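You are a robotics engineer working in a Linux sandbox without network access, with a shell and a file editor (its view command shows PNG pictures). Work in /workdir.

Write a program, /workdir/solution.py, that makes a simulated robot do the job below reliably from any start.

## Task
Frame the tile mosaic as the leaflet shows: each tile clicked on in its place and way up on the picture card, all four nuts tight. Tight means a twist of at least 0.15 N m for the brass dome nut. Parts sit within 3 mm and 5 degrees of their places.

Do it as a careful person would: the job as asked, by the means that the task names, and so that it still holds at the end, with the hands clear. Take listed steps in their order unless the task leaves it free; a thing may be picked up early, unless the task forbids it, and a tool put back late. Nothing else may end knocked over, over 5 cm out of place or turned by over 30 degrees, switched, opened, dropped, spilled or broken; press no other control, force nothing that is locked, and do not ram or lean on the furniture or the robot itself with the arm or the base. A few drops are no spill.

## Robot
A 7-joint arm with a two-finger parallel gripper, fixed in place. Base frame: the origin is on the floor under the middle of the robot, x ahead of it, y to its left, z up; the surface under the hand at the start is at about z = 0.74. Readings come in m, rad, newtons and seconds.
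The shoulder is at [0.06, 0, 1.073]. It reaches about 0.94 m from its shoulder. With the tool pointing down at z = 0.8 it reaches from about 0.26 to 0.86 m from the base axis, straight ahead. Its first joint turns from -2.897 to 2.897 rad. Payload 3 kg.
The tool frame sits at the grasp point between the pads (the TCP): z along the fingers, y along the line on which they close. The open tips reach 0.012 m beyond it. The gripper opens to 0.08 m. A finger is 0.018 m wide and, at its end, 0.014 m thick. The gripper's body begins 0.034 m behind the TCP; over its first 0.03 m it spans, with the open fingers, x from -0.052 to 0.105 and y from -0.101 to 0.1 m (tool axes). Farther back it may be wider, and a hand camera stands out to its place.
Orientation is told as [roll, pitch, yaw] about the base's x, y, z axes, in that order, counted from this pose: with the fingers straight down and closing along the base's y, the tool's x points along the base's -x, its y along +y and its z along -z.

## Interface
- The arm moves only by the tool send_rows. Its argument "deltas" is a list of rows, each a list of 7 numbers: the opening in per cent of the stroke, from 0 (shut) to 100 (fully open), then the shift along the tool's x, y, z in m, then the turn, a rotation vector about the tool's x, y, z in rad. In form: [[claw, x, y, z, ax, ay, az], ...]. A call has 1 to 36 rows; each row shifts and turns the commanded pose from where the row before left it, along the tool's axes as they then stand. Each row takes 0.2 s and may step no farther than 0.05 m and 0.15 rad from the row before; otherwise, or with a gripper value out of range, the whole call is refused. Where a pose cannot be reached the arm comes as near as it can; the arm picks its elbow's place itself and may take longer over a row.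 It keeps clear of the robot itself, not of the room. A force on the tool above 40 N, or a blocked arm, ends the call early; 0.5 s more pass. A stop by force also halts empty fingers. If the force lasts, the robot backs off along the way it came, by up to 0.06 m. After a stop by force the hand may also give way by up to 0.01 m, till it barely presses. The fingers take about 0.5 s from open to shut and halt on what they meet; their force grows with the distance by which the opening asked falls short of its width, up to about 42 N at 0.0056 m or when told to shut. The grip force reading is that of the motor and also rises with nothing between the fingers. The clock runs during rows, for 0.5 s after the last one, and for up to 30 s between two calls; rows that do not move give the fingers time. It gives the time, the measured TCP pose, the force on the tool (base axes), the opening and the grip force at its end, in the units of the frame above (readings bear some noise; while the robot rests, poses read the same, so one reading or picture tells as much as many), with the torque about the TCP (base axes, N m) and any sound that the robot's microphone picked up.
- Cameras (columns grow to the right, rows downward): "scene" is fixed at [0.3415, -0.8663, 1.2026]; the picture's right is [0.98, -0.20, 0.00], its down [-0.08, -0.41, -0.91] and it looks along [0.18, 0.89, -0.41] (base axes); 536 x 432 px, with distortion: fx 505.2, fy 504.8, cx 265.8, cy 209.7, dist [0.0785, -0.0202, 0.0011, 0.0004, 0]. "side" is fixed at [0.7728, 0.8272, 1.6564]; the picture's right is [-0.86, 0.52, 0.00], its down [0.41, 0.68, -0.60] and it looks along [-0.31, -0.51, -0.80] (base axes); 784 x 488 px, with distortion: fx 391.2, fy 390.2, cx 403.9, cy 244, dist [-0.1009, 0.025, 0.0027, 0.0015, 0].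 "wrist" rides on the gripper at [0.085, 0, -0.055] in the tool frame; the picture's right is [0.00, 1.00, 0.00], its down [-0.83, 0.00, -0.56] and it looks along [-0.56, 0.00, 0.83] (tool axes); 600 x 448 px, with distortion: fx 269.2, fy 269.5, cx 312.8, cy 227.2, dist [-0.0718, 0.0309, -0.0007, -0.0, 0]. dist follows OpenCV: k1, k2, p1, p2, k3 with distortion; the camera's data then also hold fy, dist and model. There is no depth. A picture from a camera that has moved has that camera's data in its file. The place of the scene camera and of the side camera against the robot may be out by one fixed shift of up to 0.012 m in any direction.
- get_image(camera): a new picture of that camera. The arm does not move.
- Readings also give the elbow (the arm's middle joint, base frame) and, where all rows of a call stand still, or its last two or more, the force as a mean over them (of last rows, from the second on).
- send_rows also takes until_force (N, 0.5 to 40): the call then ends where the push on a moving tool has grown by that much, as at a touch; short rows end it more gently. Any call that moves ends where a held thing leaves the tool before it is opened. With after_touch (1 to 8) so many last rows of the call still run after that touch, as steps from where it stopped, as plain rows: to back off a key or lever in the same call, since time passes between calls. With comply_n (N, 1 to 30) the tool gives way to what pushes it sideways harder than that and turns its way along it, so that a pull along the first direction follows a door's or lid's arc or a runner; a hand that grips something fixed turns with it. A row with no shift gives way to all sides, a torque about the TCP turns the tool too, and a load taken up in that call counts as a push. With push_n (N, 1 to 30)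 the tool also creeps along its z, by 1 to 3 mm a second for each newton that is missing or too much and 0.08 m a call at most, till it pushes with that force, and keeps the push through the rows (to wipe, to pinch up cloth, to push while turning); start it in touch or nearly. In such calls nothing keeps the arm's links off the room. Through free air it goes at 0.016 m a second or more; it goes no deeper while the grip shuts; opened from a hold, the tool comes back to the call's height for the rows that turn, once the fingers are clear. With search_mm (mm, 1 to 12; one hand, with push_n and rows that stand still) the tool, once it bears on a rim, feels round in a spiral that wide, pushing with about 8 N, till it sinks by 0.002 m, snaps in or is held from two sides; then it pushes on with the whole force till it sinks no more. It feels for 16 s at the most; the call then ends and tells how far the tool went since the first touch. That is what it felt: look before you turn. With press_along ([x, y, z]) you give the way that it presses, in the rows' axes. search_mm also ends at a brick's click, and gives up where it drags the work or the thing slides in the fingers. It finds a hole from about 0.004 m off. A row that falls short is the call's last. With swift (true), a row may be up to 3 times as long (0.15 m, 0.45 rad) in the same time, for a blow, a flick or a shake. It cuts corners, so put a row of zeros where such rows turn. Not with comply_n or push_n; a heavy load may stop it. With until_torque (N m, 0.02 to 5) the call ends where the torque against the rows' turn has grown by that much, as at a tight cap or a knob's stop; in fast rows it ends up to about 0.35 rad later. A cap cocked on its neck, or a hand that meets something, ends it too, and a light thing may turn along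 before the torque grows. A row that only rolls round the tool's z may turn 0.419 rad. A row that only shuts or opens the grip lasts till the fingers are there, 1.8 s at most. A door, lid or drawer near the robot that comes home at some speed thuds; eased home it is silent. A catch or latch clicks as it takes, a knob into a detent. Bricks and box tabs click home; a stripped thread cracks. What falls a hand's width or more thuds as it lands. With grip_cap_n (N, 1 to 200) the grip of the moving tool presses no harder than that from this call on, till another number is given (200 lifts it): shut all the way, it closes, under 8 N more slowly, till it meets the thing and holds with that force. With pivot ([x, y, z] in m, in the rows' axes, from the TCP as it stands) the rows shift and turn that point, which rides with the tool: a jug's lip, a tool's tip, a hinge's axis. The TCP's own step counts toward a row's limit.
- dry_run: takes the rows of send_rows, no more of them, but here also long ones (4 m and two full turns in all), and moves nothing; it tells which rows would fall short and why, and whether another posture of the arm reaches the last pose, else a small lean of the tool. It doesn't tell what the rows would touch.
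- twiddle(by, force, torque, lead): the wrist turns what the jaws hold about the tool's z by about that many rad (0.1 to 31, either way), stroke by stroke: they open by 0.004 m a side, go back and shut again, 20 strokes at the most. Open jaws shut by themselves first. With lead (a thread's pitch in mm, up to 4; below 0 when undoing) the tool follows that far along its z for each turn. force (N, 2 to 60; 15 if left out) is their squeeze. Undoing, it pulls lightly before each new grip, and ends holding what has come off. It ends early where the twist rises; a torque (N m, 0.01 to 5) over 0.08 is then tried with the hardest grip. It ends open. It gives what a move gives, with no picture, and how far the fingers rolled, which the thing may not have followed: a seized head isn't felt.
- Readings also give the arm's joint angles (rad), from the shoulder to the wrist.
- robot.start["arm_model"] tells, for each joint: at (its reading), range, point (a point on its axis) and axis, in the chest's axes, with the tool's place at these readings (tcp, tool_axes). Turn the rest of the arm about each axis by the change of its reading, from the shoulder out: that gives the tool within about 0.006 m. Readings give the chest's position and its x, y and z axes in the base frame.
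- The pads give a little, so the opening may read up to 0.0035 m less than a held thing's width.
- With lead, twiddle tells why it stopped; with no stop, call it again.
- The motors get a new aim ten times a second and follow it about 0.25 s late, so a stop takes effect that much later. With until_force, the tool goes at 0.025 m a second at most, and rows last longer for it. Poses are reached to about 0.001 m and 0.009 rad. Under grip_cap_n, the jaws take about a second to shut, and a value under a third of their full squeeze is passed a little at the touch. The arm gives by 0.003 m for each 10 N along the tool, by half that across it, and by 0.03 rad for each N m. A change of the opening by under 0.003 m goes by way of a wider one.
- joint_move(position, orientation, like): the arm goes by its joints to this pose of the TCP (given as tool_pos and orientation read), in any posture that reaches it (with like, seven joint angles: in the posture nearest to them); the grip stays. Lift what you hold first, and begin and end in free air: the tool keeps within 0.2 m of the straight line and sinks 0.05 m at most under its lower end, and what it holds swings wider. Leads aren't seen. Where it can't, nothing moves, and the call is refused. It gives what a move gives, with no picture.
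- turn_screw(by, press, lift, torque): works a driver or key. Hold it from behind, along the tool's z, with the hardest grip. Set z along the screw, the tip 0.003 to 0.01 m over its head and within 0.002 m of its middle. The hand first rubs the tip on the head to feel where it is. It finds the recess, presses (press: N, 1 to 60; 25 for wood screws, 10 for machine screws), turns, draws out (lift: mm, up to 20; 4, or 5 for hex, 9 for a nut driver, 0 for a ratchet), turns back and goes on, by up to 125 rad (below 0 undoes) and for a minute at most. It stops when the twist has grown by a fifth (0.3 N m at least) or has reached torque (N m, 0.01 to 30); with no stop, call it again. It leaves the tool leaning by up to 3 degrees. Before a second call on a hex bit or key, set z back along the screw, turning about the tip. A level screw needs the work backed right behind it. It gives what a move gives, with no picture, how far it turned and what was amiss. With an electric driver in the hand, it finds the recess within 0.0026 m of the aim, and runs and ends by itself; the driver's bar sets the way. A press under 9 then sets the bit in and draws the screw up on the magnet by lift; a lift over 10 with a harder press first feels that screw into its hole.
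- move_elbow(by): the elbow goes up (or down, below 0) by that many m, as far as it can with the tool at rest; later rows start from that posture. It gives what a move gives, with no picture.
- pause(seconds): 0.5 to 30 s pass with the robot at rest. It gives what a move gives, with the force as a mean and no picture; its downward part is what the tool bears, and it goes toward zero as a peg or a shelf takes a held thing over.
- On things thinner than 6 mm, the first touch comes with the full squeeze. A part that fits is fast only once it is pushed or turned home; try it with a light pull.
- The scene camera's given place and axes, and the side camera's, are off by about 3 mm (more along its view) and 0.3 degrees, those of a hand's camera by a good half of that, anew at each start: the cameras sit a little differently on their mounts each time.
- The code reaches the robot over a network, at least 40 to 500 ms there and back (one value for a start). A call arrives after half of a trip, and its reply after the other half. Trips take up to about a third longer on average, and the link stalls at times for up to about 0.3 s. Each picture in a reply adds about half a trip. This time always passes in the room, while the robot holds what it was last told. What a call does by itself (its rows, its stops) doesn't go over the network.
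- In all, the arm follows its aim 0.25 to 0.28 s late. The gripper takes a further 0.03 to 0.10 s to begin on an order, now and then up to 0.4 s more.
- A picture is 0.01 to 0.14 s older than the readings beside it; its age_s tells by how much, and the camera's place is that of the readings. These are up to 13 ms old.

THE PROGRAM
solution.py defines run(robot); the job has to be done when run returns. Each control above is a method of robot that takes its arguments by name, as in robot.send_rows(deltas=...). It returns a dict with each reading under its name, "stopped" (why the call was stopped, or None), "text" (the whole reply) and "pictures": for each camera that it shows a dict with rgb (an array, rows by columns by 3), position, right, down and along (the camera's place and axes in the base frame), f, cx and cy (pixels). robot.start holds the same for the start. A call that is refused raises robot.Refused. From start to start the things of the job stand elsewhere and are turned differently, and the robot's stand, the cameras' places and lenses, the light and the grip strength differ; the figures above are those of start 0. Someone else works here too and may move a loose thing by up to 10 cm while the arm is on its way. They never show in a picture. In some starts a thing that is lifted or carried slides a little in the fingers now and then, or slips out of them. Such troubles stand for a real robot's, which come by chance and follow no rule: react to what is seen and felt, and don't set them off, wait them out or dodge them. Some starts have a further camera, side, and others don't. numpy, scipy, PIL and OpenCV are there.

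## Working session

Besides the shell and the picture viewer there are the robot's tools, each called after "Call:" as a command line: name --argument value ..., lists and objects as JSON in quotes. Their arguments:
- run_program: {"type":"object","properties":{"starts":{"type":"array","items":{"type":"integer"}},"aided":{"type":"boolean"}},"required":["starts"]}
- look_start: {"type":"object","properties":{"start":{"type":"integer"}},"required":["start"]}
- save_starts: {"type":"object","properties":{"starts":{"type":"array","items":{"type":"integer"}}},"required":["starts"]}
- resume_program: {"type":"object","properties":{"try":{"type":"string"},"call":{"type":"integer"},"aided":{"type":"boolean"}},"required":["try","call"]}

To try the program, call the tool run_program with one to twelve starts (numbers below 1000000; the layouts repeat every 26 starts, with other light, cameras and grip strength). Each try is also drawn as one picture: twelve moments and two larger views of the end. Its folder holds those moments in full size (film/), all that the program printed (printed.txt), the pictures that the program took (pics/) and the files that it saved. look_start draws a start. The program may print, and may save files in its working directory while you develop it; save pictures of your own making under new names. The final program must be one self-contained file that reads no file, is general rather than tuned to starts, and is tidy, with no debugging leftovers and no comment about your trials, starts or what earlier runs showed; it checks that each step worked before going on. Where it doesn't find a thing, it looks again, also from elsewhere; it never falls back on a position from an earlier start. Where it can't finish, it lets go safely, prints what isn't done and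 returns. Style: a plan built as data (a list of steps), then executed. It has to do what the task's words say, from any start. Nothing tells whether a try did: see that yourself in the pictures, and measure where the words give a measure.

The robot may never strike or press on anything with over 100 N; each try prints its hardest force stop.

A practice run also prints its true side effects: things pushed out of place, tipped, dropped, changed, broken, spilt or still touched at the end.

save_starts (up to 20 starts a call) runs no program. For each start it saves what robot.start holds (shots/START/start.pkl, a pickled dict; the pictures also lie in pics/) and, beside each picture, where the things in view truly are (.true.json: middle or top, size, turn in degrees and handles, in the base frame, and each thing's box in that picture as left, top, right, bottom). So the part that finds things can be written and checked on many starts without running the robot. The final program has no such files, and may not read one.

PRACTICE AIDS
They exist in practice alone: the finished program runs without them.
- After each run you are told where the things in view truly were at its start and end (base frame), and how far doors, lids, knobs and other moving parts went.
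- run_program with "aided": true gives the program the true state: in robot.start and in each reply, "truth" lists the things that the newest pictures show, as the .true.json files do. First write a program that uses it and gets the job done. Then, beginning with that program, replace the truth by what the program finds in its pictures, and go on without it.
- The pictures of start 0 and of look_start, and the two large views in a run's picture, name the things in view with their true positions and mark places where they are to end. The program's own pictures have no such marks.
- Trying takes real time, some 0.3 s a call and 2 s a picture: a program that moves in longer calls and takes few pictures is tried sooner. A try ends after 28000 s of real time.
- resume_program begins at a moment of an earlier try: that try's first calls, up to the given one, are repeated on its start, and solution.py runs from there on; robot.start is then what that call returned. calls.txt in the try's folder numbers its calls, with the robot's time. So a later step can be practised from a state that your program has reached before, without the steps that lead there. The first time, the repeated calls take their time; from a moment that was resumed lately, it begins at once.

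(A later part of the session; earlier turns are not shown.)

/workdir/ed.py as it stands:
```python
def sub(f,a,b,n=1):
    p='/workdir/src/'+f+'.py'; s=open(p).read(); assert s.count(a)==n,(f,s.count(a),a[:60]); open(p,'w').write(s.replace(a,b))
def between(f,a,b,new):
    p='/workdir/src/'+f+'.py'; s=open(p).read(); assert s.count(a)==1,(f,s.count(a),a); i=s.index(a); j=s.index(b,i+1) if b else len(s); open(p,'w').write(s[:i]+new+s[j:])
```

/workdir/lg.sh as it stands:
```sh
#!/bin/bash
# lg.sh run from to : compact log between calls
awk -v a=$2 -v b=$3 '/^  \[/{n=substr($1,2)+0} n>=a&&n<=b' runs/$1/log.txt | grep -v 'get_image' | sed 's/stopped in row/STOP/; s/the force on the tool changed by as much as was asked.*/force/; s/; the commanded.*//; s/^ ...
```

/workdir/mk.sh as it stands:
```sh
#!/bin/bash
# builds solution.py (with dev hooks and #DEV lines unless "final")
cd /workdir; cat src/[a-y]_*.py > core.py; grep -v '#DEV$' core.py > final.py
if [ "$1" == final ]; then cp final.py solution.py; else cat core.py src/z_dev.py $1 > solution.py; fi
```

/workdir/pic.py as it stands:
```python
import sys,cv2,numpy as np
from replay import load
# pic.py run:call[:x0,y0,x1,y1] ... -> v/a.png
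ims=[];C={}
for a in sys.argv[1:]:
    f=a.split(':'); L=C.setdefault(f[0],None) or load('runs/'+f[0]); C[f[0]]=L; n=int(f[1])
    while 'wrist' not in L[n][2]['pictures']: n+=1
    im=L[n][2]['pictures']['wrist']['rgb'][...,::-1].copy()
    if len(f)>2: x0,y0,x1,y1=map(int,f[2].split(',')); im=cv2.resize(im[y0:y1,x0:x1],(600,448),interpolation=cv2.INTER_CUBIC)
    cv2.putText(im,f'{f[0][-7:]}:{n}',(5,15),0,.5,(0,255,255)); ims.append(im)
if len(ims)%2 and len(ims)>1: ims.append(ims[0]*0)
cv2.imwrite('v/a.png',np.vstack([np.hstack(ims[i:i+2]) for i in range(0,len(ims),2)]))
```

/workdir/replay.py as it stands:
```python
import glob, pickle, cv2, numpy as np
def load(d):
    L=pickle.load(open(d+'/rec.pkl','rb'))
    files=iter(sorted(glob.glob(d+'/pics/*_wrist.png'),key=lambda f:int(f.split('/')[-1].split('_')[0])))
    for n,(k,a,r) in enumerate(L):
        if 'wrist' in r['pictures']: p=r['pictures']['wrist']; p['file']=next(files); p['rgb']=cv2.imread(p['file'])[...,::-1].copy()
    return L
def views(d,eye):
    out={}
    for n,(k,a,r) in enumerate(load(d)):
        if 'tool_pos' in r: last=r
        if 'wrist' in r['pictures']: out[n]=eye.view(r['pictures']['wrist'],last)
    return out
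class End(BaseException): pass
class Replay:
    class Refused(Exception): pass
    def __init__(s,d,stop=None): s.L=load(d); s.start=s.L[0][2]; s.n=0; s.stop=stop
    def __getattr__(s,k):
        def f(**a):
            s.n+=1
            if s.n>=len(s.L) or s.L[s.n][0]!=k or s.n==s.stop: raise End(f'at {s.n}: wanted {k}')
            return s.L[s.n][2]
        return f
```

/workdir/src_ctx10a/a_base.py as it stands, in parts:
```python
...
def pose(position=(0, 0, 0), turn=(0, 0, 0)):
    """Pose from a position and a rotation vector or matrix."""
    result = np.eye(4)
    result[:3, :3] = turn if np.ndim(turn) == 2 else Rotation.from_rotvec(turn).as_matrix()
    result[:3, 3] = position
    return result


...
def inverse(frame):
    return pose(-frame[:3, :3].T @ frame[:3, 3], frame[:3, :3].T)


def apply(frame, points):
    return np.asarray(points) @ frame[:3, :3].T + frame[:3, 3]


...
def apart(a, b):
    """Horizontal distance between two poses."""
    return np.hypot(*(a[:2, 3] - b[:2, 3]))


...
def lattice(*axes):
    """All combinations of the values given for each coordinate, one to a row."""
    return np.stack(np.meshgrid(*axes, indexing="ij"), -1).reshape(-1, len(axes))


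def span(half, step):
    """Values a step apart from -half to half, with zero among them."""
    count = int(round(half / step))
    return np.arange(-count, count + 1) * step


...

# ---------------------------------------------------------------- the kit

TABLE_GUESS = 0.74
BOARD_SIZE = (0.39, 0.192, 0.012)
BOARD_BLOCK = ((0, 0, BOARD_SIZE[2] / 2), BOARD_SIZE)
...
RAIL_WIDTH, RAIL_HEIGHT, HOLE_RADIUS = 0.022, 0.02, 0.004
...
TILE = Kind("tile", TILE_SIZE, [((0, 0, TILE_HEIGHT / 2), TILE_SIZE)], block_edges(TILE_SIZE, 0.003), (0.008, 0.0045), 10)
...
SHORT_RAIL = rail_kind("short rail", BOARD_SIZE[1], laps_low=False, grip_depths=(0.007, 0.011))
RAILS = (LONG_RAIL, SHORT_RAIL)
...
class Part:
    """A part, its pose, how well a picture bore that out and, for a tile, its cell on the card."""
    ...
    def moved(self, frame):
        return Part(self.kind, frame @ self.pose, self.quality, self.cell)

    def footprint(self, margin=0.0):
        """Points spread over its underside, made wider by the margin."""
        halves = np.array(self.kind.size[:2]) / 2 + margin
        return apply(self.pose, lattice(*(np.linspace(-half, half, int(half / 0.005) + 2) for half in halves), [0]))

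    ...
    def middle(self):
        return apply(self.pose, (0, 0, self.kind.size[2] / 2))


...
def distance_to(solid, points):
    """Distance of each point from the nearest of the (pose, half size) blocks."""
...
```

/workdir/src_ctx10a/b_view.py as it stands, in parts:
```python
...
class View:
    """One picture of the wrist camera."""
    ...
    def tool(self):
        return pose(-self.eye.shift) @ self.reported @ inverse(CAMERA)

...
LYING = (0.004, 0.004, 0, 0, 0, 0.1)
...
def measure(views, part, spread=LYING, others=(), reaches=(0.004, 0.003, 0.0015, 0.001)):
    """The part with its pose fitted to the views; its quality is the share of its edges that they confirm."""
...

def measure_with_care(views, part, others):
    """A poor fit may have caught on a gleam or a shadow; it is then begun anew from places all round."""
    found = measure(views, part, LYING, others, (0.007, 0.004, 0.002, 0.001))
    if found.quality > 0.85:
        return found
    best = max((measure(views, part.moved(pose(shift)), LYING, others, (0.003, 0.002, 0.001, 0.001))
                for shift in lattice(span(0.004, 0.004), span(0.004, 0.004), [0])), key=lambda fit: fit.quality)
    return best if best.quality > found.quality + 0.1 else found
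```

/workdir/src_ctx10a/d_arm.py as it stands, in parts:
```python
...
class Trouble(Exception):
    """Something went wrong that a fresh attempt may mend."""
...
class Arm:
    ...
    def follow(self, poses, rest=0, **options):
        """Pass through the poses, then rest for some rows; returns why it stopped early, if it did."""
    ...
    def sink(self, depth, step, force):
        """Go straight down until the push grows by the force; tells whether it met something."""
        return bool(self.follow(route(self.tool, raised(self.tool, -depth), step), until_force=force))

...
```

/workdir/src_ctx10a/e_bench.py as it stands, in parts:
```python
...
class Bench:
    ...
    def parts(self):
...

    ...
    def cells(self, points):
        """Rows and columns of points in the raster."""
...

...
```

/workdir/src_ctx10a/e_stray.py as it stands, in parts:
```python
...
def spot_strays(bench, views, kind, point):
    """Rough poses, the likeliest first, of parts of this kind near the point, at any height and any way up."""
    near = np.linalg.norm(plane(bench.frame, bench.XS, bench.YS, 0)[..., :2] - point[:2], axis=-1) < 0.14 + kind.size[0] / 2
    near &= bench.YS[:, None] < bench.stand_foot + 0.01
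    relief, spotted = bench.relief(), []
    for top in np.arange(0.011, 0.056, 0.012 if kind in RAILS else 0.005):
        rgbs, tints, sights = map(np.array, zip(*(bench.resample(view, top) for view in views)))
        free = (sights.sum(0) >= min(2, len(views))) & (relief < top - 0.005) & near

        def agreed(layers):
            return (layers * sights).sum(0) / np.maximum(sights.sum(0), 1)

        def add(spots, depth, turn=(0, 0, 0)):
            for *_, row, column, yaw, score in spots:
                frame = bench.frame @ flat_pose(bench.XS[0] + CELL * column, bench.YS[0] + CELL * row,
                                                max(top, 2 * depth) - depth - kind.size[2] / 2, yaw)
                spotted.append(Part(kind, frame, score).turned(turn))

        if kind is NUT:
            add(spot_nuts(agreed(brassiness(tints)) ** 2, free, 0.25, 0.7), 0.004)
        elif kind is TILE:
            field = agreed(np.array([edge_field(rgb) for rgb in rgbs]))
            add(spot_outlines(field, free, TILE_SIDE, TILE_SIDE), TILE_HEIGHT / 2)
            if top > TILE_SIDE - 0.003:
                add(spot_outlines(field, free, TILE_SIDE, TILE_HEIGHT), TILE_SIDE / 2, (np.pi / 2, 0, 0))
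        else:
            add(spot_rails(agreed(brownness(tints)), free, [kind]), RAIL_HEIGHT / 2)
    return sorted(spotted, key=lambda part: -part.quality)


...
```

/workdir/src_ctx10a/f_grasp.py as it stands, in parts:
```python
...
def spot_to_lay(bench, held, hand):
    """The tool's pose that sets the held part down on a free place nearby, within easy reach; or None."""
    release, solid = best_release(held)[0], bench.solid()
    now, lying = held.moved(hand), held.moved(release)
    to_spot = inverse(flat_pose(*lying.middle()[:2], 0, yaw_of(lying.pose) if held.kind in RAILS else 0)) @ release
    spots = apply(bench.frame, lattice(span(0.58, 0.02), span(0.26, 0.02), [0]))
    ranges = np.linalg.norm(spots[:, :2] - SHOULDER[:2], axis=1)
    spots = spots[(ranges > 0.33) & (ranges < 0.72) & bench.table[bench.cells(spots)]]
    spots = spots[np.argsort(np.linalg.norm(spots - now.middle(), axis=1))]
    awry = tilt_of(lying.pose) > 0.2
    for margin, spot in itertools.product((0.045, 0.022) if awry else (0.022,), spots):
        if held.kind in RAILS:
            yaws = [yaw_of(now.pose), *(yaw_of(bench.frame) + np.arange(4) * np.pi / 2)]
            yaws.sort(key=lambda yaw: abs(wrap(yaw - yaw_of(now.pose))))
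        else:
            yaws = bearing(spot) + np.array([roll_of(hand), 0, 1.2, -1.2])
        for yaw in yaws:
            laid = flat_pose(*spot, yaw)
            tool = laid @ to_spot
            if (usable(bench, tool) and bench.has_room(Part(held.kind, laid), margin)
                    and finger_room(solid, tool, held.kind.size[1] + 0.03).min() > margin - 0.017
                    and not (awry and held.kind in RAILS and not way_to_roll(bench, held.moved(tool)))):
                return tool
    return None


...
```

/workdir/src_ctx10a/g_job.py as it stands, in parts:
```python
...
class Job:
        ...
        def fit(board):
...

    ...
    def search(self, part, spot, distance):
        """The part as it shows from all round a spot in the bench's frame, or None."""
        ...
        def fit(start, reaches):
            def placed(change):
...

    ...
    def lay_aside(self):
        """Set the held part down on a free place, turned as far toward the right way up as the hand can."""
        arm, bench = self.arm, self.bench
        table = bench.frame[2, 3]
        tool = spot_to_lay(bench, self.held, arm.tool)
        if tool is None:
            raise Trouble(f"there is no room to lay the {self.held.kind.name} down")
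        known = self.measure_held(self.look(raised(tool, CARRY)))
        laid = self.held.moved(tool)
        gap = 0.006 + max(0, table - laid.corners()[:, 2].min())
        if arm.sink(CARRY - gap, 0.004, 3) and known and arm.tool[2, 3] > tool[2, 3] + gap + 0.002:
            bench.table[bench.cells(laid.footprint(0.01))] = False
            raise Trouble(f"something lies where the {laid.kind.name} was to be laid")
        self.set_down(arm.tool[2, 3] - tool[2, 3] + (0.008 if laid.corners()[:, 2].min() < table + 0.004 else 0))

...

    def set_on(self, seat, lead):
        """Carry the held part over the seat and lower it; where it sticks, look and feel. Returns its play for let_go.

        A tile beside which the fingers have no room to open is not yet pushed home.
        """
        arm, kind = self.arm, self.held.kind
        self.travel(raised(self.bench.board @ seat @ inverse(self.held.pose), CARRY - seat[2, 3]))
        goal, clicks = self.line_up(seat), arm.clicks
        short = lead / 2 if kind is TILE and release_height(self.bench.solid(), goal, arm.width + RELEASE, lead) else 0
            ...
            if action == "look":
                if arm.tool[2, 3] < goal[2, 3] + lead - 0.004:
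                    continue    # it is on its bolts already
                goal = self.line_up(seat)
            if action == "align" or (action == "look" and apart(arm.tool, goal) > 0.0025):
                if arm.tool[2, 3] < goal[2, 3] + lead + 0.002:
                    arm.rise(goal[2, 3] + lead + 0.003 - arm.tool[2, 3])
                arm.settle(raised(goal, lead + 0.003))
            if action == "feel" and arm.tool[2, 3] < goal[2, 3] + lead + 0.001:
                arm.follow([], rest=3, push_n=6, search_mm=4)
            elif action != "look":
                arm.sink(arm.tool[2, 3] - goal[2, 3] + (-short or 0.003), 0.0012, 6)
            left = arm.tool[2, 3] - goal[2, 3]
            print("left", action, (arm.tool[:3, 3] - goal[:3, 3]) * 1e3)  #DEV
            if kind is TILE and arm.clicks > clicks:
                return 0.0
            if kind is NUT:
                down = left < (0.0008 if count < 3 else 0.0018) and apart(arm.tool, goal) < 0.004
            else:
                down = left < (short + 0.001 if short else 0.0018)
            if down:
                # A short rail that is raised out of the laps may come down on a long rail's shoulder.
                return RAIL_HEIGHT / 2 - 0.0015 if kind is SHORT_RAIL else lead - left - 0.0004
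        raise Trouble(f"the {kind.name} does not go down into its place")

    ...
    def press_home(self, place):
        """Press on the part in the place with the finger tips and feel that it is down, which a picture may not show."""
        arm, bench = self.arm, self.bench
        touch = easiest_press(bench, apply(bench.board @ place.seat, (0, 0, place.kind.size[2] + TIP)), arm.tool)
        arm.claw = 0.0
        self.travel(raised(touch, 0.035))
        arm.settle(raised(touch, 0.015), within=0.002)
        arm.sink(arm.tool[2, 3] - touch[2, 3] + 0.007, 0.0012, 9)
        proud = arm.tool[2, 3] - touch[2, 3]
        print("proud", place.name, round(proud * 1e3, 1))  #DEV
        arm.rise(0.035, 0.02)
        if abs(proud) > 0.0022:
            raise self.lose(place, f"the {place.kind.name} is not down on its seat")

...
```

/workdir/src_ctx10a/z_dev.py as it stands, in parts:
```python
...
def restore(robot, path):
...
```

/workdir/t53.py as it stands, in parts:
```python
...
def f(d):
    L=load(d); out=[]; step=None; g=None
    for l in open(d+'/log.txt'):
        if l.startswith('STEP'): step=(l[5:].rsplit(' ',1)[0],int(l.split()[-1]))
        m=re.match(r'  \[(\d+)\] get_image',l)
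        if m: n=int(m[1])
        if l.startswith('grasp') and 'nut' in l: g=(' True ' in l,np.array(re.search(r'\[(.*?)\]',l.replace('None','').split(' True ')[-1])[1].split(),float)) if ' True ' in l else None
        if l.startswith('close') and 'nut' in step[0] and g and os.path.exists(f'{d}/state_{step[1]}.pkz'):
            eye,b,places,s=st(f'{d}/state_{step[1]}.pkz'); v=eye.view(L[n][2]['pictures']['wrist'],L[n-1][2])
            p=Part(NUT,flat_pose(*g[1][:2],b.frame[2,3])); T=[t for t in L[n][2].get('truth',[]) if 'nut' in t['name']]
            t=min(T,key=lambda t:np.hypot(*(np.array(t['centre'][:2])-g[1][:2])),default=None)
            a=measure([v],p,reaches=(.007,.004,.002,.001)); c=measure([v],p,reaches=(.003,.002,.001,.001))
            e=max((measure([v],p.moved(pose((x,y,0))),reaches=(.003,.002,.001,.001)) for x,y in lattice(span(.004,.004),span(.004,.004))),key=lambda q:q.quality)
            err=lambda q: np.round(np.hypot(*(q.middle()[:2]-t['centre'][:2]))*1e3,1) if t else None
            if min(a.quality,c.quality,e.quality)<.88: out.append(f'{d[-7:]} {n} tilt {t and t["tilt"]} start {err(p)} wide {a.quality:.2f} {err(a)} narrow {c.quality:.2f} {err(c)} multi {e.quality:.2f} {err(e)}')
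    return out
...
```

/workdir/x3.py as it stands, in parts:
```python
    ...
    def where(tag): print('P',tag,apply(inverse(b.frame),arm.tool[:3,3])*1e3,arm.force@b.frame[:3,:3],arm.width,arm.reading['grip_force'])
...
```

```bash
cd /workdir; grep -h "search_mm" runs/048_start248/log.txt runs/048_start255/log.txt | sed -E 's/.*stopped in row/STOP/' | cut -c1-120 | sort | uniq -c; grep "^STEP lay" runs/048_start248/log.txt runs/048_start255/log.txt runs/048_start244/log.txt; grep -n "CELL *=" src/*.py; grep -A60 -m1 "^STEP lay the bottom rail" runs/048_start244/log.txt | grep -E "^(STEP|Trouble|stray|grasp|held|close|release|left|confirm|proud|board)" | cut -c1-130
python3 - <<'F'
from ed import *
sub('g_job','if abs(proud) > 0.0022:','if abs(proud) > 0.003:')
sub('g_job','bench.table[bench.cells(laid.footprint(0.01))] = False','bench.table[bench.cells(laid.middle() + lattice(span(0.03, 0.001), span(0.03, 0.001), [0]))] = False')
sub('a_base','''

# ---------------------------------------------------------------- the kit
''','''HAND_BACK = lattice([-0.06], span(0.06, 0.03), np.linspace(-0.05, -0.27, 20))     # comes low when the hand leans far


# ---------------------------------------------------------------- the kit
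''')
sub('f_grasp','''> margin - 0.017
''','''> margin - 0.017
                    and distance_to(solid, apply(tool, HAND_BACK)).min() > 0.012
''')
sub('g_job','''    def set_on(self, seat, lead):''','''    def ease_in(self, seat, goal):
        """Work the held short rail off the long rails' shoulders: bear down and outward on it and slide it to and fro."""
        arm = self.arm
        start = pose((*(goal - arm.tool)[:2, 3], 0)) @ arm.tool
        shifts = [(np.sign(seat[0, 3]) * min(0.002, 0.006 * np.sin(phase)), 0.0025 * np.sin(4 * phase), 0)
                  for phase in np.linspace(0, np.pi, 33)]
        arm.follow([pose(self.bench.board[:3, :3] @ shift) @ start for shift in shifts], push_n=5)
        arm.sink(0.004, 0.0012, 3)

    def set_on(self, seat, lead):''')
sub('g_job','''            if action == "feel" and arm.tool[2, 3] < goal[2, 3] + lead + 0.001:
''','''            if action == "feel" and kind is SHORT_RAIL and arm.tool[2, 3] < goal[2, 3] + RAIL_HEIGHT / 2 + 0.001:
                self.ease_in(seat, goal)
            elif action == "feel" and arm.tool[2, 3] < goal[2, 3] + lead + 0.001:
''')
F
sed -n '/^HAND = /,/^# ---.*kit/p' src/a_base.py
```

```text
      1   [306] send push_n=6 search_mm=4 n=3 claw=0.0 sum=[0. 0. 0.] | t 618.5 [0.573, 0.3326, 0.7841] [-0.009, 0.002, -3.136] 
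      1   [343] send push_n=6 search_mm=4 n=3 claw=0.0 sum=[0. 0. 0.] | t 690.1 [0.6502, 0.2473, 0.7805] [-0.002, 0.056, 0.773] 
      1   [383] send push_n=6 search_mm=4 n=3 claw=0.0 sum=[0. 0. 0.] | t 799.4 [0.6456, 0.2415, 0.781] [0.004, 0.005, 0.796] F 
      1   [387] send push_n=6 search_mm=4 n=3 claw=0.0 sum=[0. 0. 0.] | t 810.1 [0.5784, -0.0347, 0.7801] [0.0, -0.016, -3.128] 
     12 STOP 3: it sank and bears again, or is held from two sides; the commanded pose i {'the tool went since the first touch':
runs/048_start248/log.txt:STEP lay the top rail 231
runs/048_start248/log.txt:STEP lay the bottom rail 256
runs/048_start248/log.txt:STEP lay the left rail 280
runs/048_start248/log.txt:STEP lay the left rail 306
runs/048_start248/log.txt:STEP lay the left rail 308
runs/048_start248/log.txt:STEP lay the right rail 367
runs/048_start255/log.txt:STEP lay the top rail 233
runs/048_start255/log.txt:STEP lay the bottom rail 255
runs/048_start255/log.txt:STEP lay the bottom rail 260
runs/048_start255/log.txt:STEP lay the left rail 289
runs/048_start255/log.txt:STEP lay the right rail 316
runs/048_start255/log.txt:STEP lay the right rail 343
runs/048_start244/log.txt:STEP lay the top rail 285
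runs/048_start244/log.txt:STEP lay the bottom rail 310
runs/048_start244/log.txt:STEP lay the bottom rail 334
runs/048_start244/log.txt:STEP lay the left rail 371
runs/048_start244/log.txt:STEP lay the right rail 394
src/c_spot.py:3:CELL = 0.002    # raster of the top-down resamplings
STEP lay the bottom rail 310
grasp the bottom rail True None 0.54 [0.3674 0.2252 0.7606] [-0.7705  0.      0.    ] 0.039999999999999994
close 0.98 [-3.0404 -1.5561  0.    ]
held long rail [0.0021 0.1299 0.8988] [ 0.0373  1.9482 -3.8292] 0.89 0.89
board [0.0685 1.1307 0.0001] 0.002397558949189999
left align [ 0.2908 -0.7045  5.7106]
left lower [ 0.2908 -0.7045  5.7106]
left feel [-1.2092 -1.7045  5.2106]
left feel [-1.0092 -0.3045  5.2106]
left align [-0.3092 -0.2045  5.2106]
left feel [ 0.7908 -2.0045  5.3106]
left feel [-0.1092 -1.0045  5.1106]
Trouble with "lay the bottom rail": the long rail does not go down into its place.
STEP lay the bottom rail 334
held long rail [0.0666 0.0239 5.7505] [-0.0078 13.1417 -0.1805] 0.63 0.96
release 0.0 0.0
stray 0.81 [   0.8566 -159.9108   10.4251] 0.01 False True
grasp the bottom rail True None 0.53 [0.471  0.1867 0.7606] [2.3552 0.     0.    ] 0.039999999999999994
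HAND = np.vstack([lattice([-0.035, 0.035], [-0.102, -0.05, 0, 0.05, 0.102], [-0.034, -0.11]),
                  lattice([-0.052, 0.07, 0.105], [-0.03, 0, 0.03], [-0.034, -0.08]),
                  lattice([-0.06, 0.06], [-0.06, 0.06], [-0.19, -0.27])])
HAND_BACK = lattice([-0.06], span(0.06, 0.03), np.linspace(-0.05, -0.27, 20))     # comes low when the hand leans far


# ---------------------------------------------------------------- the kit
```

```bash
cd /workdir; ./lg.sh 048_start248 290 325 170 | grep -v "^close"; echo; ./lg.sh 048_start255 326 350 170
```

```text
[290] n=6 claw=0.0 sum=[ -0.1  -0.2 -62. ] | t 558.4 [0.5592 0.4063 0.8274] [-0.003 -0.002 3.11] F [-0.8 0.8 -0.3] M [-0.01 -0.02 -0.02] w 0.0209  
[291] n=5 claw=0.0 sum=[18.7 72.5 -0.8] | t 560.0 [0.577 0.3343 0.8257] [0.003 -0.003 3.138] F [-0.07 -0.51 -0.73] M [-0.01 0.0 0.03] w 0.0209  
held short rail [0.0021 0.08   0.5868] [ 0.0063 -7.7261  1.8308] 0.81 0.81
board [ 0.1615 -0.0011  0.    ] -1.1817502762189578
[293] n=4 claw=0.0 sum=[-2.   0.4 25.1] | t 561.5 [0.577 0.3327 0.8029] [0.0 0.012 3.138] F [0.02 0.25 -0.75] M [-0.01 -0.01 -0.01] w 0.0209  
[294] n=3 claw=0.0 sum=[-2.  -1.1  2.2] | t 562.7 [0.5741 0.3342 0.8008] [0.0 0.0 3.138] F [-0.19 0.32 -0.43] M [-0.01 0.0 -0.02] w 0.0209  
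[295] n=3 claw=0.0 sum=[0.9 0.4 0.2] | t 563.9 [0.5749 0.3334 0.8007] [0.0 0.012 3.138] F [-0.05 -0.09 -0.47] M [0.03 0.03 0.0] w 0.0209  
[296] until_force=6 n=21 claw=0.0 sum=[-0.3  0.  25.1] | t 568.0 [0.575 0.3324 0.7846] [-0.002 0.009 3.138] F [0.3 0.9 -0.4] M [0.02 -0.02 0.01] w 0.0209 STOP 18: force
left align [-0.0094 -1.4335  5.9654]
[297] until_force=6 n=8 claw=0.0 sum=[-0.1  0.   9. ] | t 569.5 [0.5742 0.3329 0.784] [-0.002 0.007 3.138] F [0.1 0.4 -0.7] M [0.03 0.05 0.01] w 0.0209 STOP 5: force
left lower [-0.8094 -0.9335  5.3654]
[298] push_n=6 search_mm=4 n=3 claw=0.0 sum=[0. 0. 0.] | t 579.4 [0.5728 0.333 0.7841] [-0.009 0.009 -3.135] F [0.02 0.3 4.98] M [0.01 0.0 0.03] w 0.0211 STOP 3: it sank 
left feel [-2.2094 -0.8335  5.4654]
[299] push_n=6 search_mm=4 n=3 claw=0.0 sum=[0. 0. 0.] | t 585.1 [0.574 0.3353 0.784] [-0.005 0.009 -3.137] F [0.52 -0.68 5.34] M [-0.02 0.05 0.0] w 0.0211 STOP 3: it san
left feel [-1.0094  1.4665  5.3654]
[300] n=2 claw=0.0 sum=[  0.1  -0.1 -16.6] | t 586.1 [0.5733 0.3361 0.7999] [-0.005 0.009 -3.138] F [-0.5 -0.3 -0.3] M [0.0 -0.01 0.02] w 0.0211  
[301] n=3 claw=0.0 sum=[ 1.7  2.3 -0.7] | t 587.3 [0.576 0.3339 0.8011] [0.0 0.004 -3.142] F [-0.18 1.42 -0.32] M [0.06 -0.03 0.07] w 0.0211  
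[302] n=3 claw=0.0 sum=[-1.   0.1  0.5] | t 588.5 [0.5751 0.3331 0.8009] [0.002 0.002 3.138] F [-0.14 0.71 -0.47] M [0.01 -0.01 0.01] w 0.0208  
[303] n=3 claw=0.0 sum=[-0.1 -0.7  0.3] | t 589.6 [0.5749 0.3334 0.8006] [-0.005 0.009 3.138] F [0.09 -0.27 -0.07] M [0.0 -0.01 -0.03] w 0.0208  
[304] until_force=6 n=21 claw=0.0 sum=[-0.2  0.1 25. ] | t 593.8 [0.5752 0.3336 0.7843] [-0.005 0.005 3.14] F [0.0 0.9 0.6] M [0.03 0.09 0.04] w 0.0208 STOP 18: force
left align [ 0.1906 -0.2335  5.6654]
[305] push_n=6 search_mm=4 n=3 claw=0.0 sum=[0. 0. 0.] | t 601.3 [0.5758 0.332 0.7842] [-0.009 0.01 3.134] F [-0.54 -0.06 5.31] M [0.01 -0.09 0.05] w 0.0208 STOP 3: it sa
left feel [ 0.7906 -1.8335  5.5654]
[306] push_n=6 search_mm=4 n=3 claw=0.0 sum=[0. 0. 0.] | t 618.5 [0.573 0.3326 0.7841] [-0.009 0.002 -3.136] F [-0.44 0.21 4.96] M [-0.03 0.06 0.11] w 0.0207  {'the tool 
left feel [-2.0094 -1.2335  5.4654]
Trouble with "lay the left rail": the short rail does not go down into its place.
STEP lay the left rail 306
[307] n=5 claw=0.0 sum=[  0.1  -0.4 -42.4] | t 620.0 [0.5702 0.3305 0.8206] [-0.009 0.0 -3.133] F [7.0 2.5 -9.1] M [0.05 -0.03 0.15] w 0.0206  
[308] n=5 claw=0.0 sum=[  5.7 -79.   -8.1] | t 621.3 [0.5728 0.3944 0.8297] [0.004 -0.005 -3.138] F [-1.6 0.2 0.1] M [-0.02 -0.09 0.0] w 0.0 STOP 3: the held thing left t
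Trouble with "lay the left rail": the part has slipped from the jaws.
STEP lay the left rail 308
[309] n=1 claw=6.0 sum=[0. 0. 0.] | t 622.3 [0.5741 0.3925 0.8292] [0.004 -0.004 -3.142] F [-0.2 0.02 -0.32] M [0.0 0.0 0.01] w 0.0059  
[310] n=36 claw=80.0 sum=[ 11.   -4.7 -91.9] | t 630.1 [0.5825 0.3844 0.921] [0.004 0.201 -0.839] F [0.04 -0.46 0.2] M [0.0 0.05 0.02] w 0.0802  
[311] n=1 claw=80.0 sum=[0. 0. 0.] | t 630.9 [0.5824 0.3844 0.9209] [0.004 0.201 -0.839] F [-0.02 -0.04 0.15] M [0.0 0.0 0.01] w 0.0802  
[313] n=16 claw=80.0 sum=[ 1.  16.5 -0.2] | t 634.8 [0.584 0.4021 0.9223] [0.0 0.201 0.651] F [-0.21 -0.1 0.06] M [0.01 -0.03 0.01] w 0.0802  
[315] n=16 claw=80.0 sum=[ 0.5 16.6  1.1] | t 638.7 [0.5656 0.4062 0.9208] [0.003 0.202 2.157] F [0.16 0.13 0.03] M [0.01 0.01 0.03] w 0.0802  
[317] n=16 claw=80.0 sum=[ 1.6 17.2 -0.2] | t 642.6 [0.5617 0.3876 0.922] [-0.004 0.201 -2.632] F [-0.22 -0.03 -0.31] M [0.0 0.03 0.0] w 0.0802  
 [-198.   -1.   21.] 0.06 0.9
stray 0.9 [-198.4474   -1.1893   21.4644] 0.06 False False
grasp the left rail False None 0.05 [0.5746 0.3487 0.7759] [-0.1622  0.     -0.0536] 0.039999999999999994
[319] n=22 claw=80.0 sum=[-5.5 -8.1 75.3] | t 654.1 [0.5813 0.3877 0.8469] [-0.002 0.304 1.41] F [0.03 0.12 0.0] M [0.0 -0.02 0.0] w 0.0802  
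[321] n=16 claw=80.0 sum=[ 27.  -23.4   2.1] | t 658.0 [0.5742 0.3484 0.8514] [-0.054 -0.004 -0.162] F [0.02 -0.08 0.1] M [-0.01 0.02 0.0] w 0.0802  
[323] n=5 claw=40.0 sum=[-0.   3.2 51.4] | t 659.7 [0.5749 0.3484 0.8003] [-0.05 0.005 -0.162] F [-0.13 0.08 0.21] M [0.01 -0.02 0.02] w 0.04  
[324] until_force=6 n=9 claw=40.0 sum=[-0.1  1.2 24.3] | t 662.1 [0.5743 0.3486 0.7752] [-0.05 0.005 -0.162] F [-1.3 -0.7 -0.3] M [0.0 -0.01 0.02] w 0.04  
[325] grip_cap_n=24 n=1 claw=0.0 sum=[0. 0. 0.] | t 663.5 [0.5742 0.3486 0.7752] [-0.05 0.005 -0.162] F [0.09 -0.21 0.08] M [0.01 -0.02 0.04] w 0.0216  

[326] grip_cap_n=200 n=1 claw=0.0 sum=[0. 0. 0.] | t 632.6 [0.6518 0.171 0.7645] [-0.003 0.0 0.885] F [0.17 0.01 -0.1] M [-0.01 0.03 -0.01] w 0.0211  
[327] n=6 claw=0.0 sum=[  0.   -0.2 -62. ] | t 634.4 [0.653 0.1697 0.8271] [-0.001 0.0 0.885] F [0.6 -0.2 -1.5] M [0.02 0.01 0.01] w 0.0211  
[328] n=5 claw=0.0 sum=[-50.   53.6   0.6] | t 636.0 [0.6447 0.2429 0.8258] [0.0 0.0 0.796] F [-0.1 0.53 -0.36] M [0.01 -0.01 0.0] w 0.0211  
held short rail [-0.1933 -0.0036  0.3425] [0.0331 0.4625 2.3692] 0.69 0.69
board [ 0.0848 -0.397  -0.0001] 6.149299836289831
[330] n=4 claw=0.0 sum=[ 0.9 -0.5 27. ] | t 637.9 [0.6445 0.2435 0.7998] [0.0 -0.002 0.787] F [0.21 0.07 -0.66] M [-0.01 0.0 -0.02] w 0.0211  
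[331] n=3 claw=0.0 sum=[ 1.2 -1.   1. ] | t 639.1 [0.6436 0.241 0.7987] [0.0 -0.003 0.796] F [0.81 1.84 -0.88] M [0.05 -0.05 0.0] w 0.0211  
[332] n=3 claw=0.0 sum=[-1.2  0.1 -0.1] | t 640.3 [0.644 0.2425 0.7983] [0.0 -0.002 0.796] F [0.06 0.07 -0.43] M [-0.02 0.03 0.0] w 0.0211  
[333] n=3 claw=0.0 sum=[ 0.1 -0.7 -0.5] | t 641.5 [0.6446 0.2414 0.7982] [0.0 -0.002 0.796] F [0.03 -0.03 -0.56] M [0.01 -0.01 0.01] w 0.0211  
[334] until_force=6 n=21 claw=0.0 sum=[ 0.   0.  24.4] | t 643.6 [0.6447 0.2416 0.7945] [0.0 -0.002 0.796] F [-0.5 -0.8 -0.6] M [0.04 -0.06 0.01] w 0.0211 STOP 8: force
left align [ 0.3055 -0.3307 17.674 ]
[335] until_force=6 n=18 claw=0.0 sum=[ 0.   0.  20.7] | t 645.1 [0.6449 0.2412 0.7945] [0.0 -0.002 0.796] F [-0.1 0.2 0.4] M [0.05 -0.05 0.04] w 0.0211 STOP 4: force
left lower [ 0.5055 -0.7307 17.674 ]
held short rail [-0.2852  0.0069  0.0571] [ 0.0502  2.7395 -0.5772] 0.76 0.76
board [-0.3658 -0.0714  0.    ] 2.6097696502960965
left look [ 1.2956 -0.556  17.6164]
[337] push_n=6 search_mm=4 n=3 claw=0.0 sum=[0. 0. 0.] | t 654.1 [0.6486 0.2457 0.7813] [0.007 0.054 0.787] F [0.28 0.28 4.6] M [-0.01 0.01 -0.02] w 0.0211 STOP 3: it san
left feel [4.9956 3.944  4.4164]
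[338] push_n=6 search_mm=4 n=3 claw=0.0 sum=[0. 0. 0.] | t 660.3 [0.6494 0.2497 0.7815] [0.002 0.052 0.796] F [-0.02 0.37 5.51] M [0.06 -0.06 -0.06] w 0.0211 STOP 3: it s
left feel [5.7956 7.944  4.6164]
[339] n=2 claw=0.0 sum=[  0.9   0.  -17.4] | t 661.3 [0.6493 0.2496 0.7987] [0.002 0.053 0.797] F [-0.2 1.0 -1.3] M [0.06 -0.03 -0.01] w 0.0211  
[340] n=3 claw=0.0 sum=[ 9.6 -1.4  0.3] | t 662.5 [0.6434 0.2422 0.7985] [0.002 -0.002 0.789] F [-0.31 0.05 -0.35] M [0.02 0.0 -0.01] w 0.0211  
[341] until_force=6 n=21 claw=0.0 sum=[ 0.  -0.  24.6] | t 664.4 [0.6437 0.2423 0.7942] [0.002 -0.006 0.789] F [-0.9 0.6 -0.6] M [0.02 -0.02 0.02] w 0.0211 STOP 7: force
left align [ 0.0956  0.544  17.3164]
[342] push_n=6 search_mm=4 n=3 claw=0.0 sum=[0. 0. 0.] | t 672.8 [0.6468 0.2473 0.7811] [-0.002 0.043 0.787] F [0.42 -0.24 4.42] M [0.07 -0.06 -0.04] w 0.0211 STOP 3: it 
left feel [3.1956 5.544  4.2164]
[343] push_n=6 search_mm=4 n=3 claw=0.0 sum=[0. 0. 0.] | t 690.1 [0.6502 0.2473 0.7805] [-0.002 0.056 0.773] F [-0.22 -0.12 5.14] M [0.05 -0.03 0.5] w 0.0212  {'the tool 
left feel [6.5956 5.544  3.6164]
Trouble with "lay the right rail": the short rail does not go down into its place.
STEP lay the right rail 343
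[344] n=5 claw=0.0 sum=[  2.6  -0.1 -46. ] | t 691.6 [0.6496 0.2472 0.8238] [0.0 0.058 0.761] F [1.1 -0.5 0.3] M [0.0 0.04 0.04] w 0.0212  
[345] n=5 claw=0.0 sum=[  6.6 -75.7  -3.1] | t 693.4 [0.6985 0.1875 0.829] [0.0 0.003 0.759] F [0.21 -0.49 -0.38] M [-0.01 0.0 0.0] w 0.0211  
held short rail [ 0.087  -0.0458 -0.9025] [ 0.004   1.5589 -6.8471] 0.75 0.75
[347] until_force=3 n=15 claw=0.0 sum=[-0.2  0.  56. ] | t 697.5 [0.6967 0.189 0.7721] [-0.002 -0.003 0.759] F [-0.3 0.4 -1.3] M [0.0 0.03 -0.02] w 0.0211  
[348] until_force=3 n=13 claw=0.0 sum=[ 0.   0.  14.9] | t 700.3 [0.6975 0.1883 0.7635] [-0.002 -0.003 0.759] F [-1.4 -0.6 0.2] M [-0.02 0.02 0.03] w 0.0211 STOP 11: forc
release 0.0 0.0
[349] n=1 claw=51.1 sum=[0. 0. 0.] | t 701.3 [0.6975 0.1883 0.7635] [-0.002 -0.003 0.759] F [-0.12 0.1 -0.26] M [0.01 -0.02 0.02] w 0.051  
[350] n=12 claw=51.1 sum=[ -0.2  -0.1 -75. ] | t 704.3 [0.6965 0.1887 0.8388] [-0.002 -0.003 0.759] F [-0.03 0.13 0.04] M [0.01 0.03 -0.01] w 0.051  
```

```bash
cd /workdir; ./lg.sh 048_start255 316 385 150 | grep -E "^(close|stray|grasp|held|left|board|Trouble)"; python3 pic.py 048_start255:329 048_start255:336 048_start248:292 048_start255:346
```

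```text
grasp the right rail True None 0.57 [0.6489 0.1677 0.7646] [0.9672 0.     0.    ] 0.039999999999999994
close 0.74 [2.0002 3.0105 0.    ]
held short rail [-0.1933 -0.0036  0.3425] [0.0331 0.4625 2.3692] 0.69 0.69
board [ 0.0848 -0.397  -0.0001] 6.149299836289831
left align [ 0.3055 -0.3307 17.674 ]
left lower [ 0.5055 -0.7307 17.674 ]
held short rail [-0.2852  0.0069  0.0571] [ 0.0502  2.7395 -0.5772] 0.76 0.76
board [-0.3658 -0.0714  0.    ] 2.6097696502960965
left look [ 1.2956 -0.556  17.6164]
left feel [4.9956 3.944  4.4164]
left feel [5.7956 7.944  4.6164]
left align [ 0.0956  0.544  17.3164]
left feel [3.1956 5.544  4.2164]
left feel [6.5956 5.544  3.6164]
Trouble with "lay the right rail": the short rail does not go down into its place.
held short rail [ 0.087  -0.0458 -0.9025] [ 0.004   1.5589 -6.8471] 0.75 0.75
stray 0.85 [260.1512  -7.1585  10.1185] 0.0 False True
grasp the right rail True None 0.57 [0.6919 0.1825 0.7646] [0.7662 0.     0.    ] 0.039999999999999994
close 0.9 [-0.1866 -0.0209  0.    ]
held short rail [ 0.1205 -0.0259  0.4188] [ 0.0359 -0.6003  1.5549] 0.87 0.87
board [ 0.7107 -0.1554 -0.0001] 1.5301659155414733
left align [0.9225 0.5534 5.2979]
left lower [-0.0775  0.0534  5.0979]
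left feel [-2.1775 -0.7466  4.6979]
left feel [0.0225 1.7534 4.8979]
left align [-0.2775  1.0534  4.9979]
left feel [1.7225 0.9534 4.3979]
left feel [ 0.4225  1.3534 -1.3021]
```

View /workdir/v/a.png

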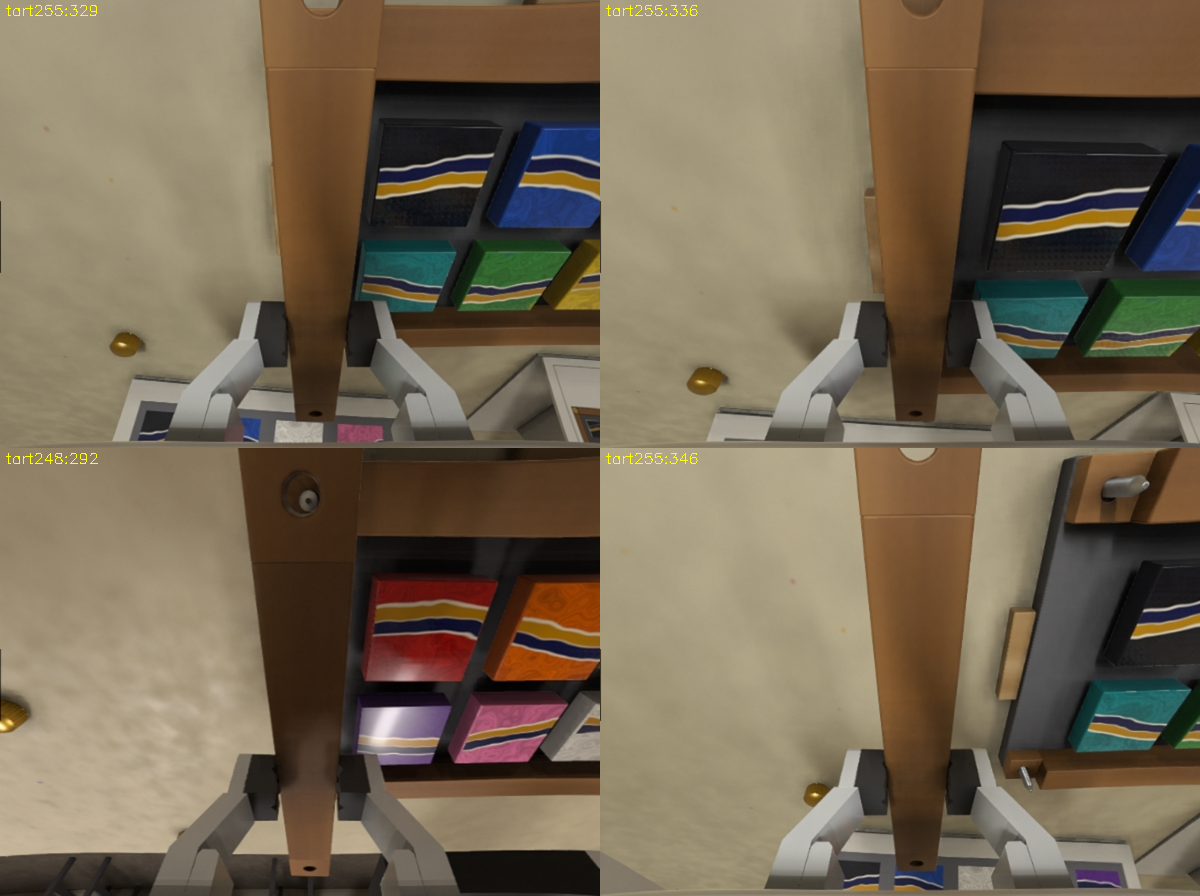

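```bash
cd /workdir; ./mk.sh; ./lg.sh 048_start255 316 324 120; cat > t61.py <<'F'
import sys; from solution import *
from replay import load
class R:
    def __init__(s,r): s.start=r
run_,call=sys.argv[1],int(sys.argv[2])
L=load('runs/'+run_); job,plan=restore(R(L[0][2]),f'runs/{run_}/state_{call}.pkz')
views=[]
for n in range(call,call+12):
    k,a,r=L[n]
    if 'tool_pos' in r: last=r
    if n>call and 'wrist' in r['pictures']: views.append(View(job.eye,r['pictures']['wrist'],last['width'])); print('view',n)
views=views[:2]
part=min((p for p in job.bench.loose if p.kind in RAILS),key=lambda p:apart(p.pose,views[1].tool))
others=[o for o in job.bench.parts() if o is not part]
found=measure_with_care(views,part,others); print('found',found.quality,(inverse(part.pose)@found.pose)[:3,3]*1e3)
for x in span(0.012,0.003):
    f=measure(views,Part(part.kind,found.pose@pose((x,0,0))),LYING,others,(0.003,0.002,0.001,0.001)); print(round(x*1e3),round(f.quality,2),(inverse(found.pose)@f.pose)[:3,3]*1e3)
F
python3 t61.py 048_start255 316; python3 t61.py 048_start255 255; python3 t61.py 048_start248 280
```

```text
[316] n=2 claw=0.0 sum=[  0.1   0.1 -35. ] | t 615.2 [0.3819 0.5006 0.8188] [0.002 0.004 0.784] F [0.0 0.7 -0.9] M [-0.0
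STEP lay the right rail 316
[317] n=1 claw=6.1 sum=[0. 0. 0.] | t 616.2 [0.3814 0.5013 0.8199] [0.002 0.004 0.784] F [0.18 -0.03 -0.21] M [-0.01 0.0
grasp the right rail True None 0.57 [0.6489 0.1677 0.7646] [0.9672 0.     0.    ] 0.039999999999999994
[318] n=15 claw=80.0 sum=[-218.4 -357.9  -49.4] | t 620.1 [0.6762 0.1496 0.8409] [0.005 0.196 -0.597] F [0.37 -0.4 0.23]
[320] n=16 claw=80.0 sum=[22.  19.3  4.2] | t 624.1 [0.6482 0.1686 0.8383] [0.004 0.002 0.963] F [0.16 0.24 0.14] M [0.0
close 0.74 [2.0002 3.0105 0.    ]
[322] n=5 claw=40.0 sum=[-3.4 -1.  49.7] | t 626.1 [0.6499 0.1701 0.7881] [0.0 -0.003 0.89] F [-0.05 -0.09 -0.14] M [-0.
[323] n=3 claw=40.0 sum=[-1.1 -0.4 -0.5] | t 627.3 [0.6518 0.1706 0.789] [-0.003 0.0 0.885] F [0.3 -0.1 0.0] M [-0.01 -0
[324] until_force=6 n=9 claw=40.0 sum=[ 0.   0.1 24.4] | t 629.7 [0.6518 0.1709 0.7644] [-0.003 0.0 0.885] F [0.0 0.6 1.
view 319
view 321
found 0.606694560669456 [3.646  0.1014 0.    ]
-12 0.63 [-11.8892  -0.0824   0.    ]
-9 0.84 [-7.3219 -0.0886  0.    ]
-6 0.83 [-7.3193 -0.0895  0.    ]
-3 0.62 [-3.7083 -0.1038  0.    ]
0 0.65 [-0.1669 -0.1019  0.    ]
3 0.66 [-0.0108 -0.099   0.    ]
6 0.59 [ 5.6956 -0.1021  0.    ]
9 0.59 [ 6.6486 -0.1062  0.    ]
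12 0.53 [11.6331 -0.1369  0.    ]
view 258
view 260
view 262
view 264
view 266
found 0.3333333333333333 [-1.0511 -1.9233  0.    ]
-12 0.23 [-14.6229  -0.1549   0.    ]
-9 0.21 [-8.1881 -0.1613  0.    ]
-6 0.22 [-6.0988 -0.2192  0.    ]
-3 0.31 [-0.2326  0.1564  0.    ]
0 0.34 [-0.0778  0.2592  0.    ]
3 0.29 [2.3703 0.3002 0.    ]
6 0.25 [ 5.2305 -0.099   0.    ]
9 0.3 [6.4871 0.0702 0.    ]
12 0.24 [14.0171  0.0193  0.    ]
view 283
view 285
found 0.8284518828451883 [0.0926 0.382  0.    ]
-12 0.59 [-13.5025   0.0165   0.    ]
-9 0.64 [-7.5644  0.0165  0.    ]
-6 0.64 [-7.5365  0.0124  0.    ]
-3 0.84 [-0.0141 -0.0037  0.    ]
0 0.84 [ 0.0155 -0.0041  0.    ]
3 0.83 [ 0.086  -0.0044  0.    ]
6 0.69 [7.4857 0.0014 0.    ]
9 0.69 [7.4899 0.0013 0.    ]
12 0.64 [14.5073  0.0062  0.    ]
```

```bash
cd /workdir; cat > t62.py <<'F'
import sys,glob,re; from solution import *
from replay import load
class R:
    def __init__(s,r): s.start=r
for d in sorted(glob.glob('runs/'+sys.argv[1])):
    L=load(d); txt=open(d+'/log.txt').read()
    for m in re.finditer(r'STEP lay the (\w+) rail (\d+)\n(?:  \[.*\n)?grasp the \w+ rail True.*\n((?:  \[.*\n)+)close ([0-9.]+)',txt):
        call=int(m.group(2)); ns=[int(x) for x in re.findall(r'\[(\d+)\] get_image',m.group(3))]
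        try: job,plan=restore(R(L[0][2]),f'{d}/state_{call}.pkz')
        except FileNotFoundError: continue
        views=[View(job.eye,L[n][2]['pictures']['wrist'],0.08) for n in ns]
        part=min((p for p in job.bench.loose if p.kind in RAILS),key=lambda p:apart(p.pose,views[-1].tool))
        others=[o for o in job.bench.parts() if o is not part]
        found=measure_with_care(views,part,others)
        fs=[measure(views,Part(part.kind,found.pose@pose((x,0,0))),LYING,others,(0.003,0.002,0.001,0.001)) for x in span(0.012,0.004)]
        off=np.array([(inverse(found.pose)@f.pose)[0,3]*1e3 for f in fs]); q=np.array([f.quality for f in fs])
        far=np.abs(off)>2; b=np.argmax(np.where(far,q,0))
        left=re.search(r'left align \[(.*)\]',txt[m.end():]).group(1).split()[-1]
        print(d[-3:],m.group(1),len(ns),'q %.2f same %.2f other %.2f at %.1f'%(found.quality,q[~far].max() if (~far).any() else 0,q[b],off[b]),'left',left[:5],'<<<' if q[b]>q[~far].max(initial=0)-0.02 else '',flush=True)
F
(timeout 550 python3 t62.py '048_*' > /tmp/a48 &  timeout 550 python3 t62.py '045_*' > /tmp/a45; wait); cat /tmp/a48 /tmp/a45 | awk '/<<</ || $(NF)>12 {print} {n++; if($2=="top"||$2=="bottom") l=l" "sprintf("%.2f",$7-$9); else s=s" "sprintf("%.2f",$7-$9)} END{print n; print "long",l; print "short",s}'
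```

```text
245 top 2 q 0.89 same 0.89 other 0.84 at 7.0 left 23.31 
250 right 2 q 0.91 same 0.90 other 0.73 at 7.3 left 16.94 
251 bottom 2 q 0.82 same 0.82 other 0.94 at 14.3 left 13.84 <<<
252 left 2 q 0.87 same 0.87 other 0.71 at 7.5 left 14.95 
255 right 2 q 0.61 same 0.65 other 0.84 at -7.3 left 17.67 <<<
226 top 2 q 0.96 same 0.96 other 0.87 at -7.4 left 24.23 
236 left 2 q 0.94 same 0.94 other 0.74 at 7.3 left 14.03 
239 top 2 q 0.87 same 0.87 other 0.96 at 6.9 left 27.70 <<<
239 bottom 2 q 0.96 same 0.95 other 0.87 at 7.6 left 24.73 
239 right 2 q 0.89 same 0.90 other 0.72 at -7.2 left 13.27 
93
long  0.07 0.07 0.05 0.07 0.06 0.07 0.09 0.08 0.09 0.09 0.02 0.06 0.10 0.10 0.11 -0.12 0.09 0.08 0.11 0.03 0.09 0.09 0.08 0.06 0.08 0.06 0.09 0.03 0.05 0.05 0.09 0.08 0.08 0.07 0.06 0.04 0.06 0.07 -0.09 0.08 0.08 0.09 0.07 0.06 0.11 0.08 0.08 0.06
short  0.13 0.14 0.08 0.15 0.15 0.16 0.18 0.20 0.15 0.15 0.08 0.11 0.20 0.17 0.22 0.21 0.16 0.18 0.21 0.18 0.19 0.13 0.14 -0.19 0.13 0.12 0.16 0.20 0.14 0.09 0.16 0.16 0.20 0.17 0.12 0.09 0.17 0.14 0.18 0.22 0.13 0.19 0.22 0.16 0.14
```

```bash
cd /workdir; python3 - <<'F'
from ed import *
between('b_view','def measure_with_care(',None,'''def measure_with_care(views, part, others):
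    """A poor fit may have caught on a gleam or a shadow, and a rail's on a hole's rim for its end; so others are tried."""
    def best_fit(start, shifts):
        return max((measure(views, start.moved(pose(shift)), LYING, others, (0.003, 0.002, 0.001, 0.001)) for shift in shifts),
                   key=lambda fit: fit.quality)

    found = measure(views, part, LYING, others, (0.007, 0.004, 0.002, 0.001))
    if found.quality <= 0.85:
        other = best_fit(part, lattice(span(0.004, 0.004), span(0.004, 0.004), [0]))
        found = other if other.quality > found.quality + 0.1 else found
    return best_fit(found, np.outer(span(0.016, 0.004), found.pose[:3, 0])) if part.kind in RAILS else found


''')
between('g_job','    def ease_in(self, seat, goal):','    def set_on(','''    def ease_in(self, seat):
        """Work the held short rail off the long rails' shoulders: bear down and outward on it and slide it to and fro."""
        arm = self.arm
        shifts = [(np.sign(seat[0, 3]) * min(0.0025, 0.008 * np.sin(phase)), 0.003 * np.sin(4 * phase), 0)
                  for phase in np.linspace(0, np.pi, 33)[1:]]
        arm.follow([pose(self.bench.board[:3, :3] @ shift) @ arm.tool for shift in shifts], push_n=5)
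        arm.sink(0.004, 0.0012, 3)

''')
sub('g_job','self.ease_in(seat, goal)','self.ease_in(seat)')
between('g_job','''            else:
                down = left < (short + 0.001 if short else 0.0018)''','''        raise Trouble(f"the {kind.name} does not go down''','''            elif kind is TILE:
                down = left < (short + 0.001 if short else 0.0018)
            else:
                down = left < (0.0018 if count < 4 else 0.007)      # it may have slid in the jaws; its seat is felt later
            if down:
                # A short rail that is raised out of the laps may come down on a long rail's shoulder.
                return RAIL_HEIGHT / 2 - 0.0015 - max(left, 0) if kind is SHORT_RAIL else lead - left - 0.0004
''')
F
tail -5 src/b_view.py | cat -A | cut -c1-50; head -3 src/c_spot.py; ./rs.sh 048_start248 280 "put on the bottom left nut"; python3 t61.py 048_start255 316 | head -3
```

```text
        other = best_fit(part, lattice(span(0.004,
        found = other if other.quality > found.qua
    return best_fit(found, np.outer(span(0.016, 0.
$
$
# ---------------------------------------------------------------- spotting things

CELL = 0.002    # raster of the top-down resamplings
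view 319
view 321
found 0.8445378151260504 [-3.6586  0.5992  0.    ]
```

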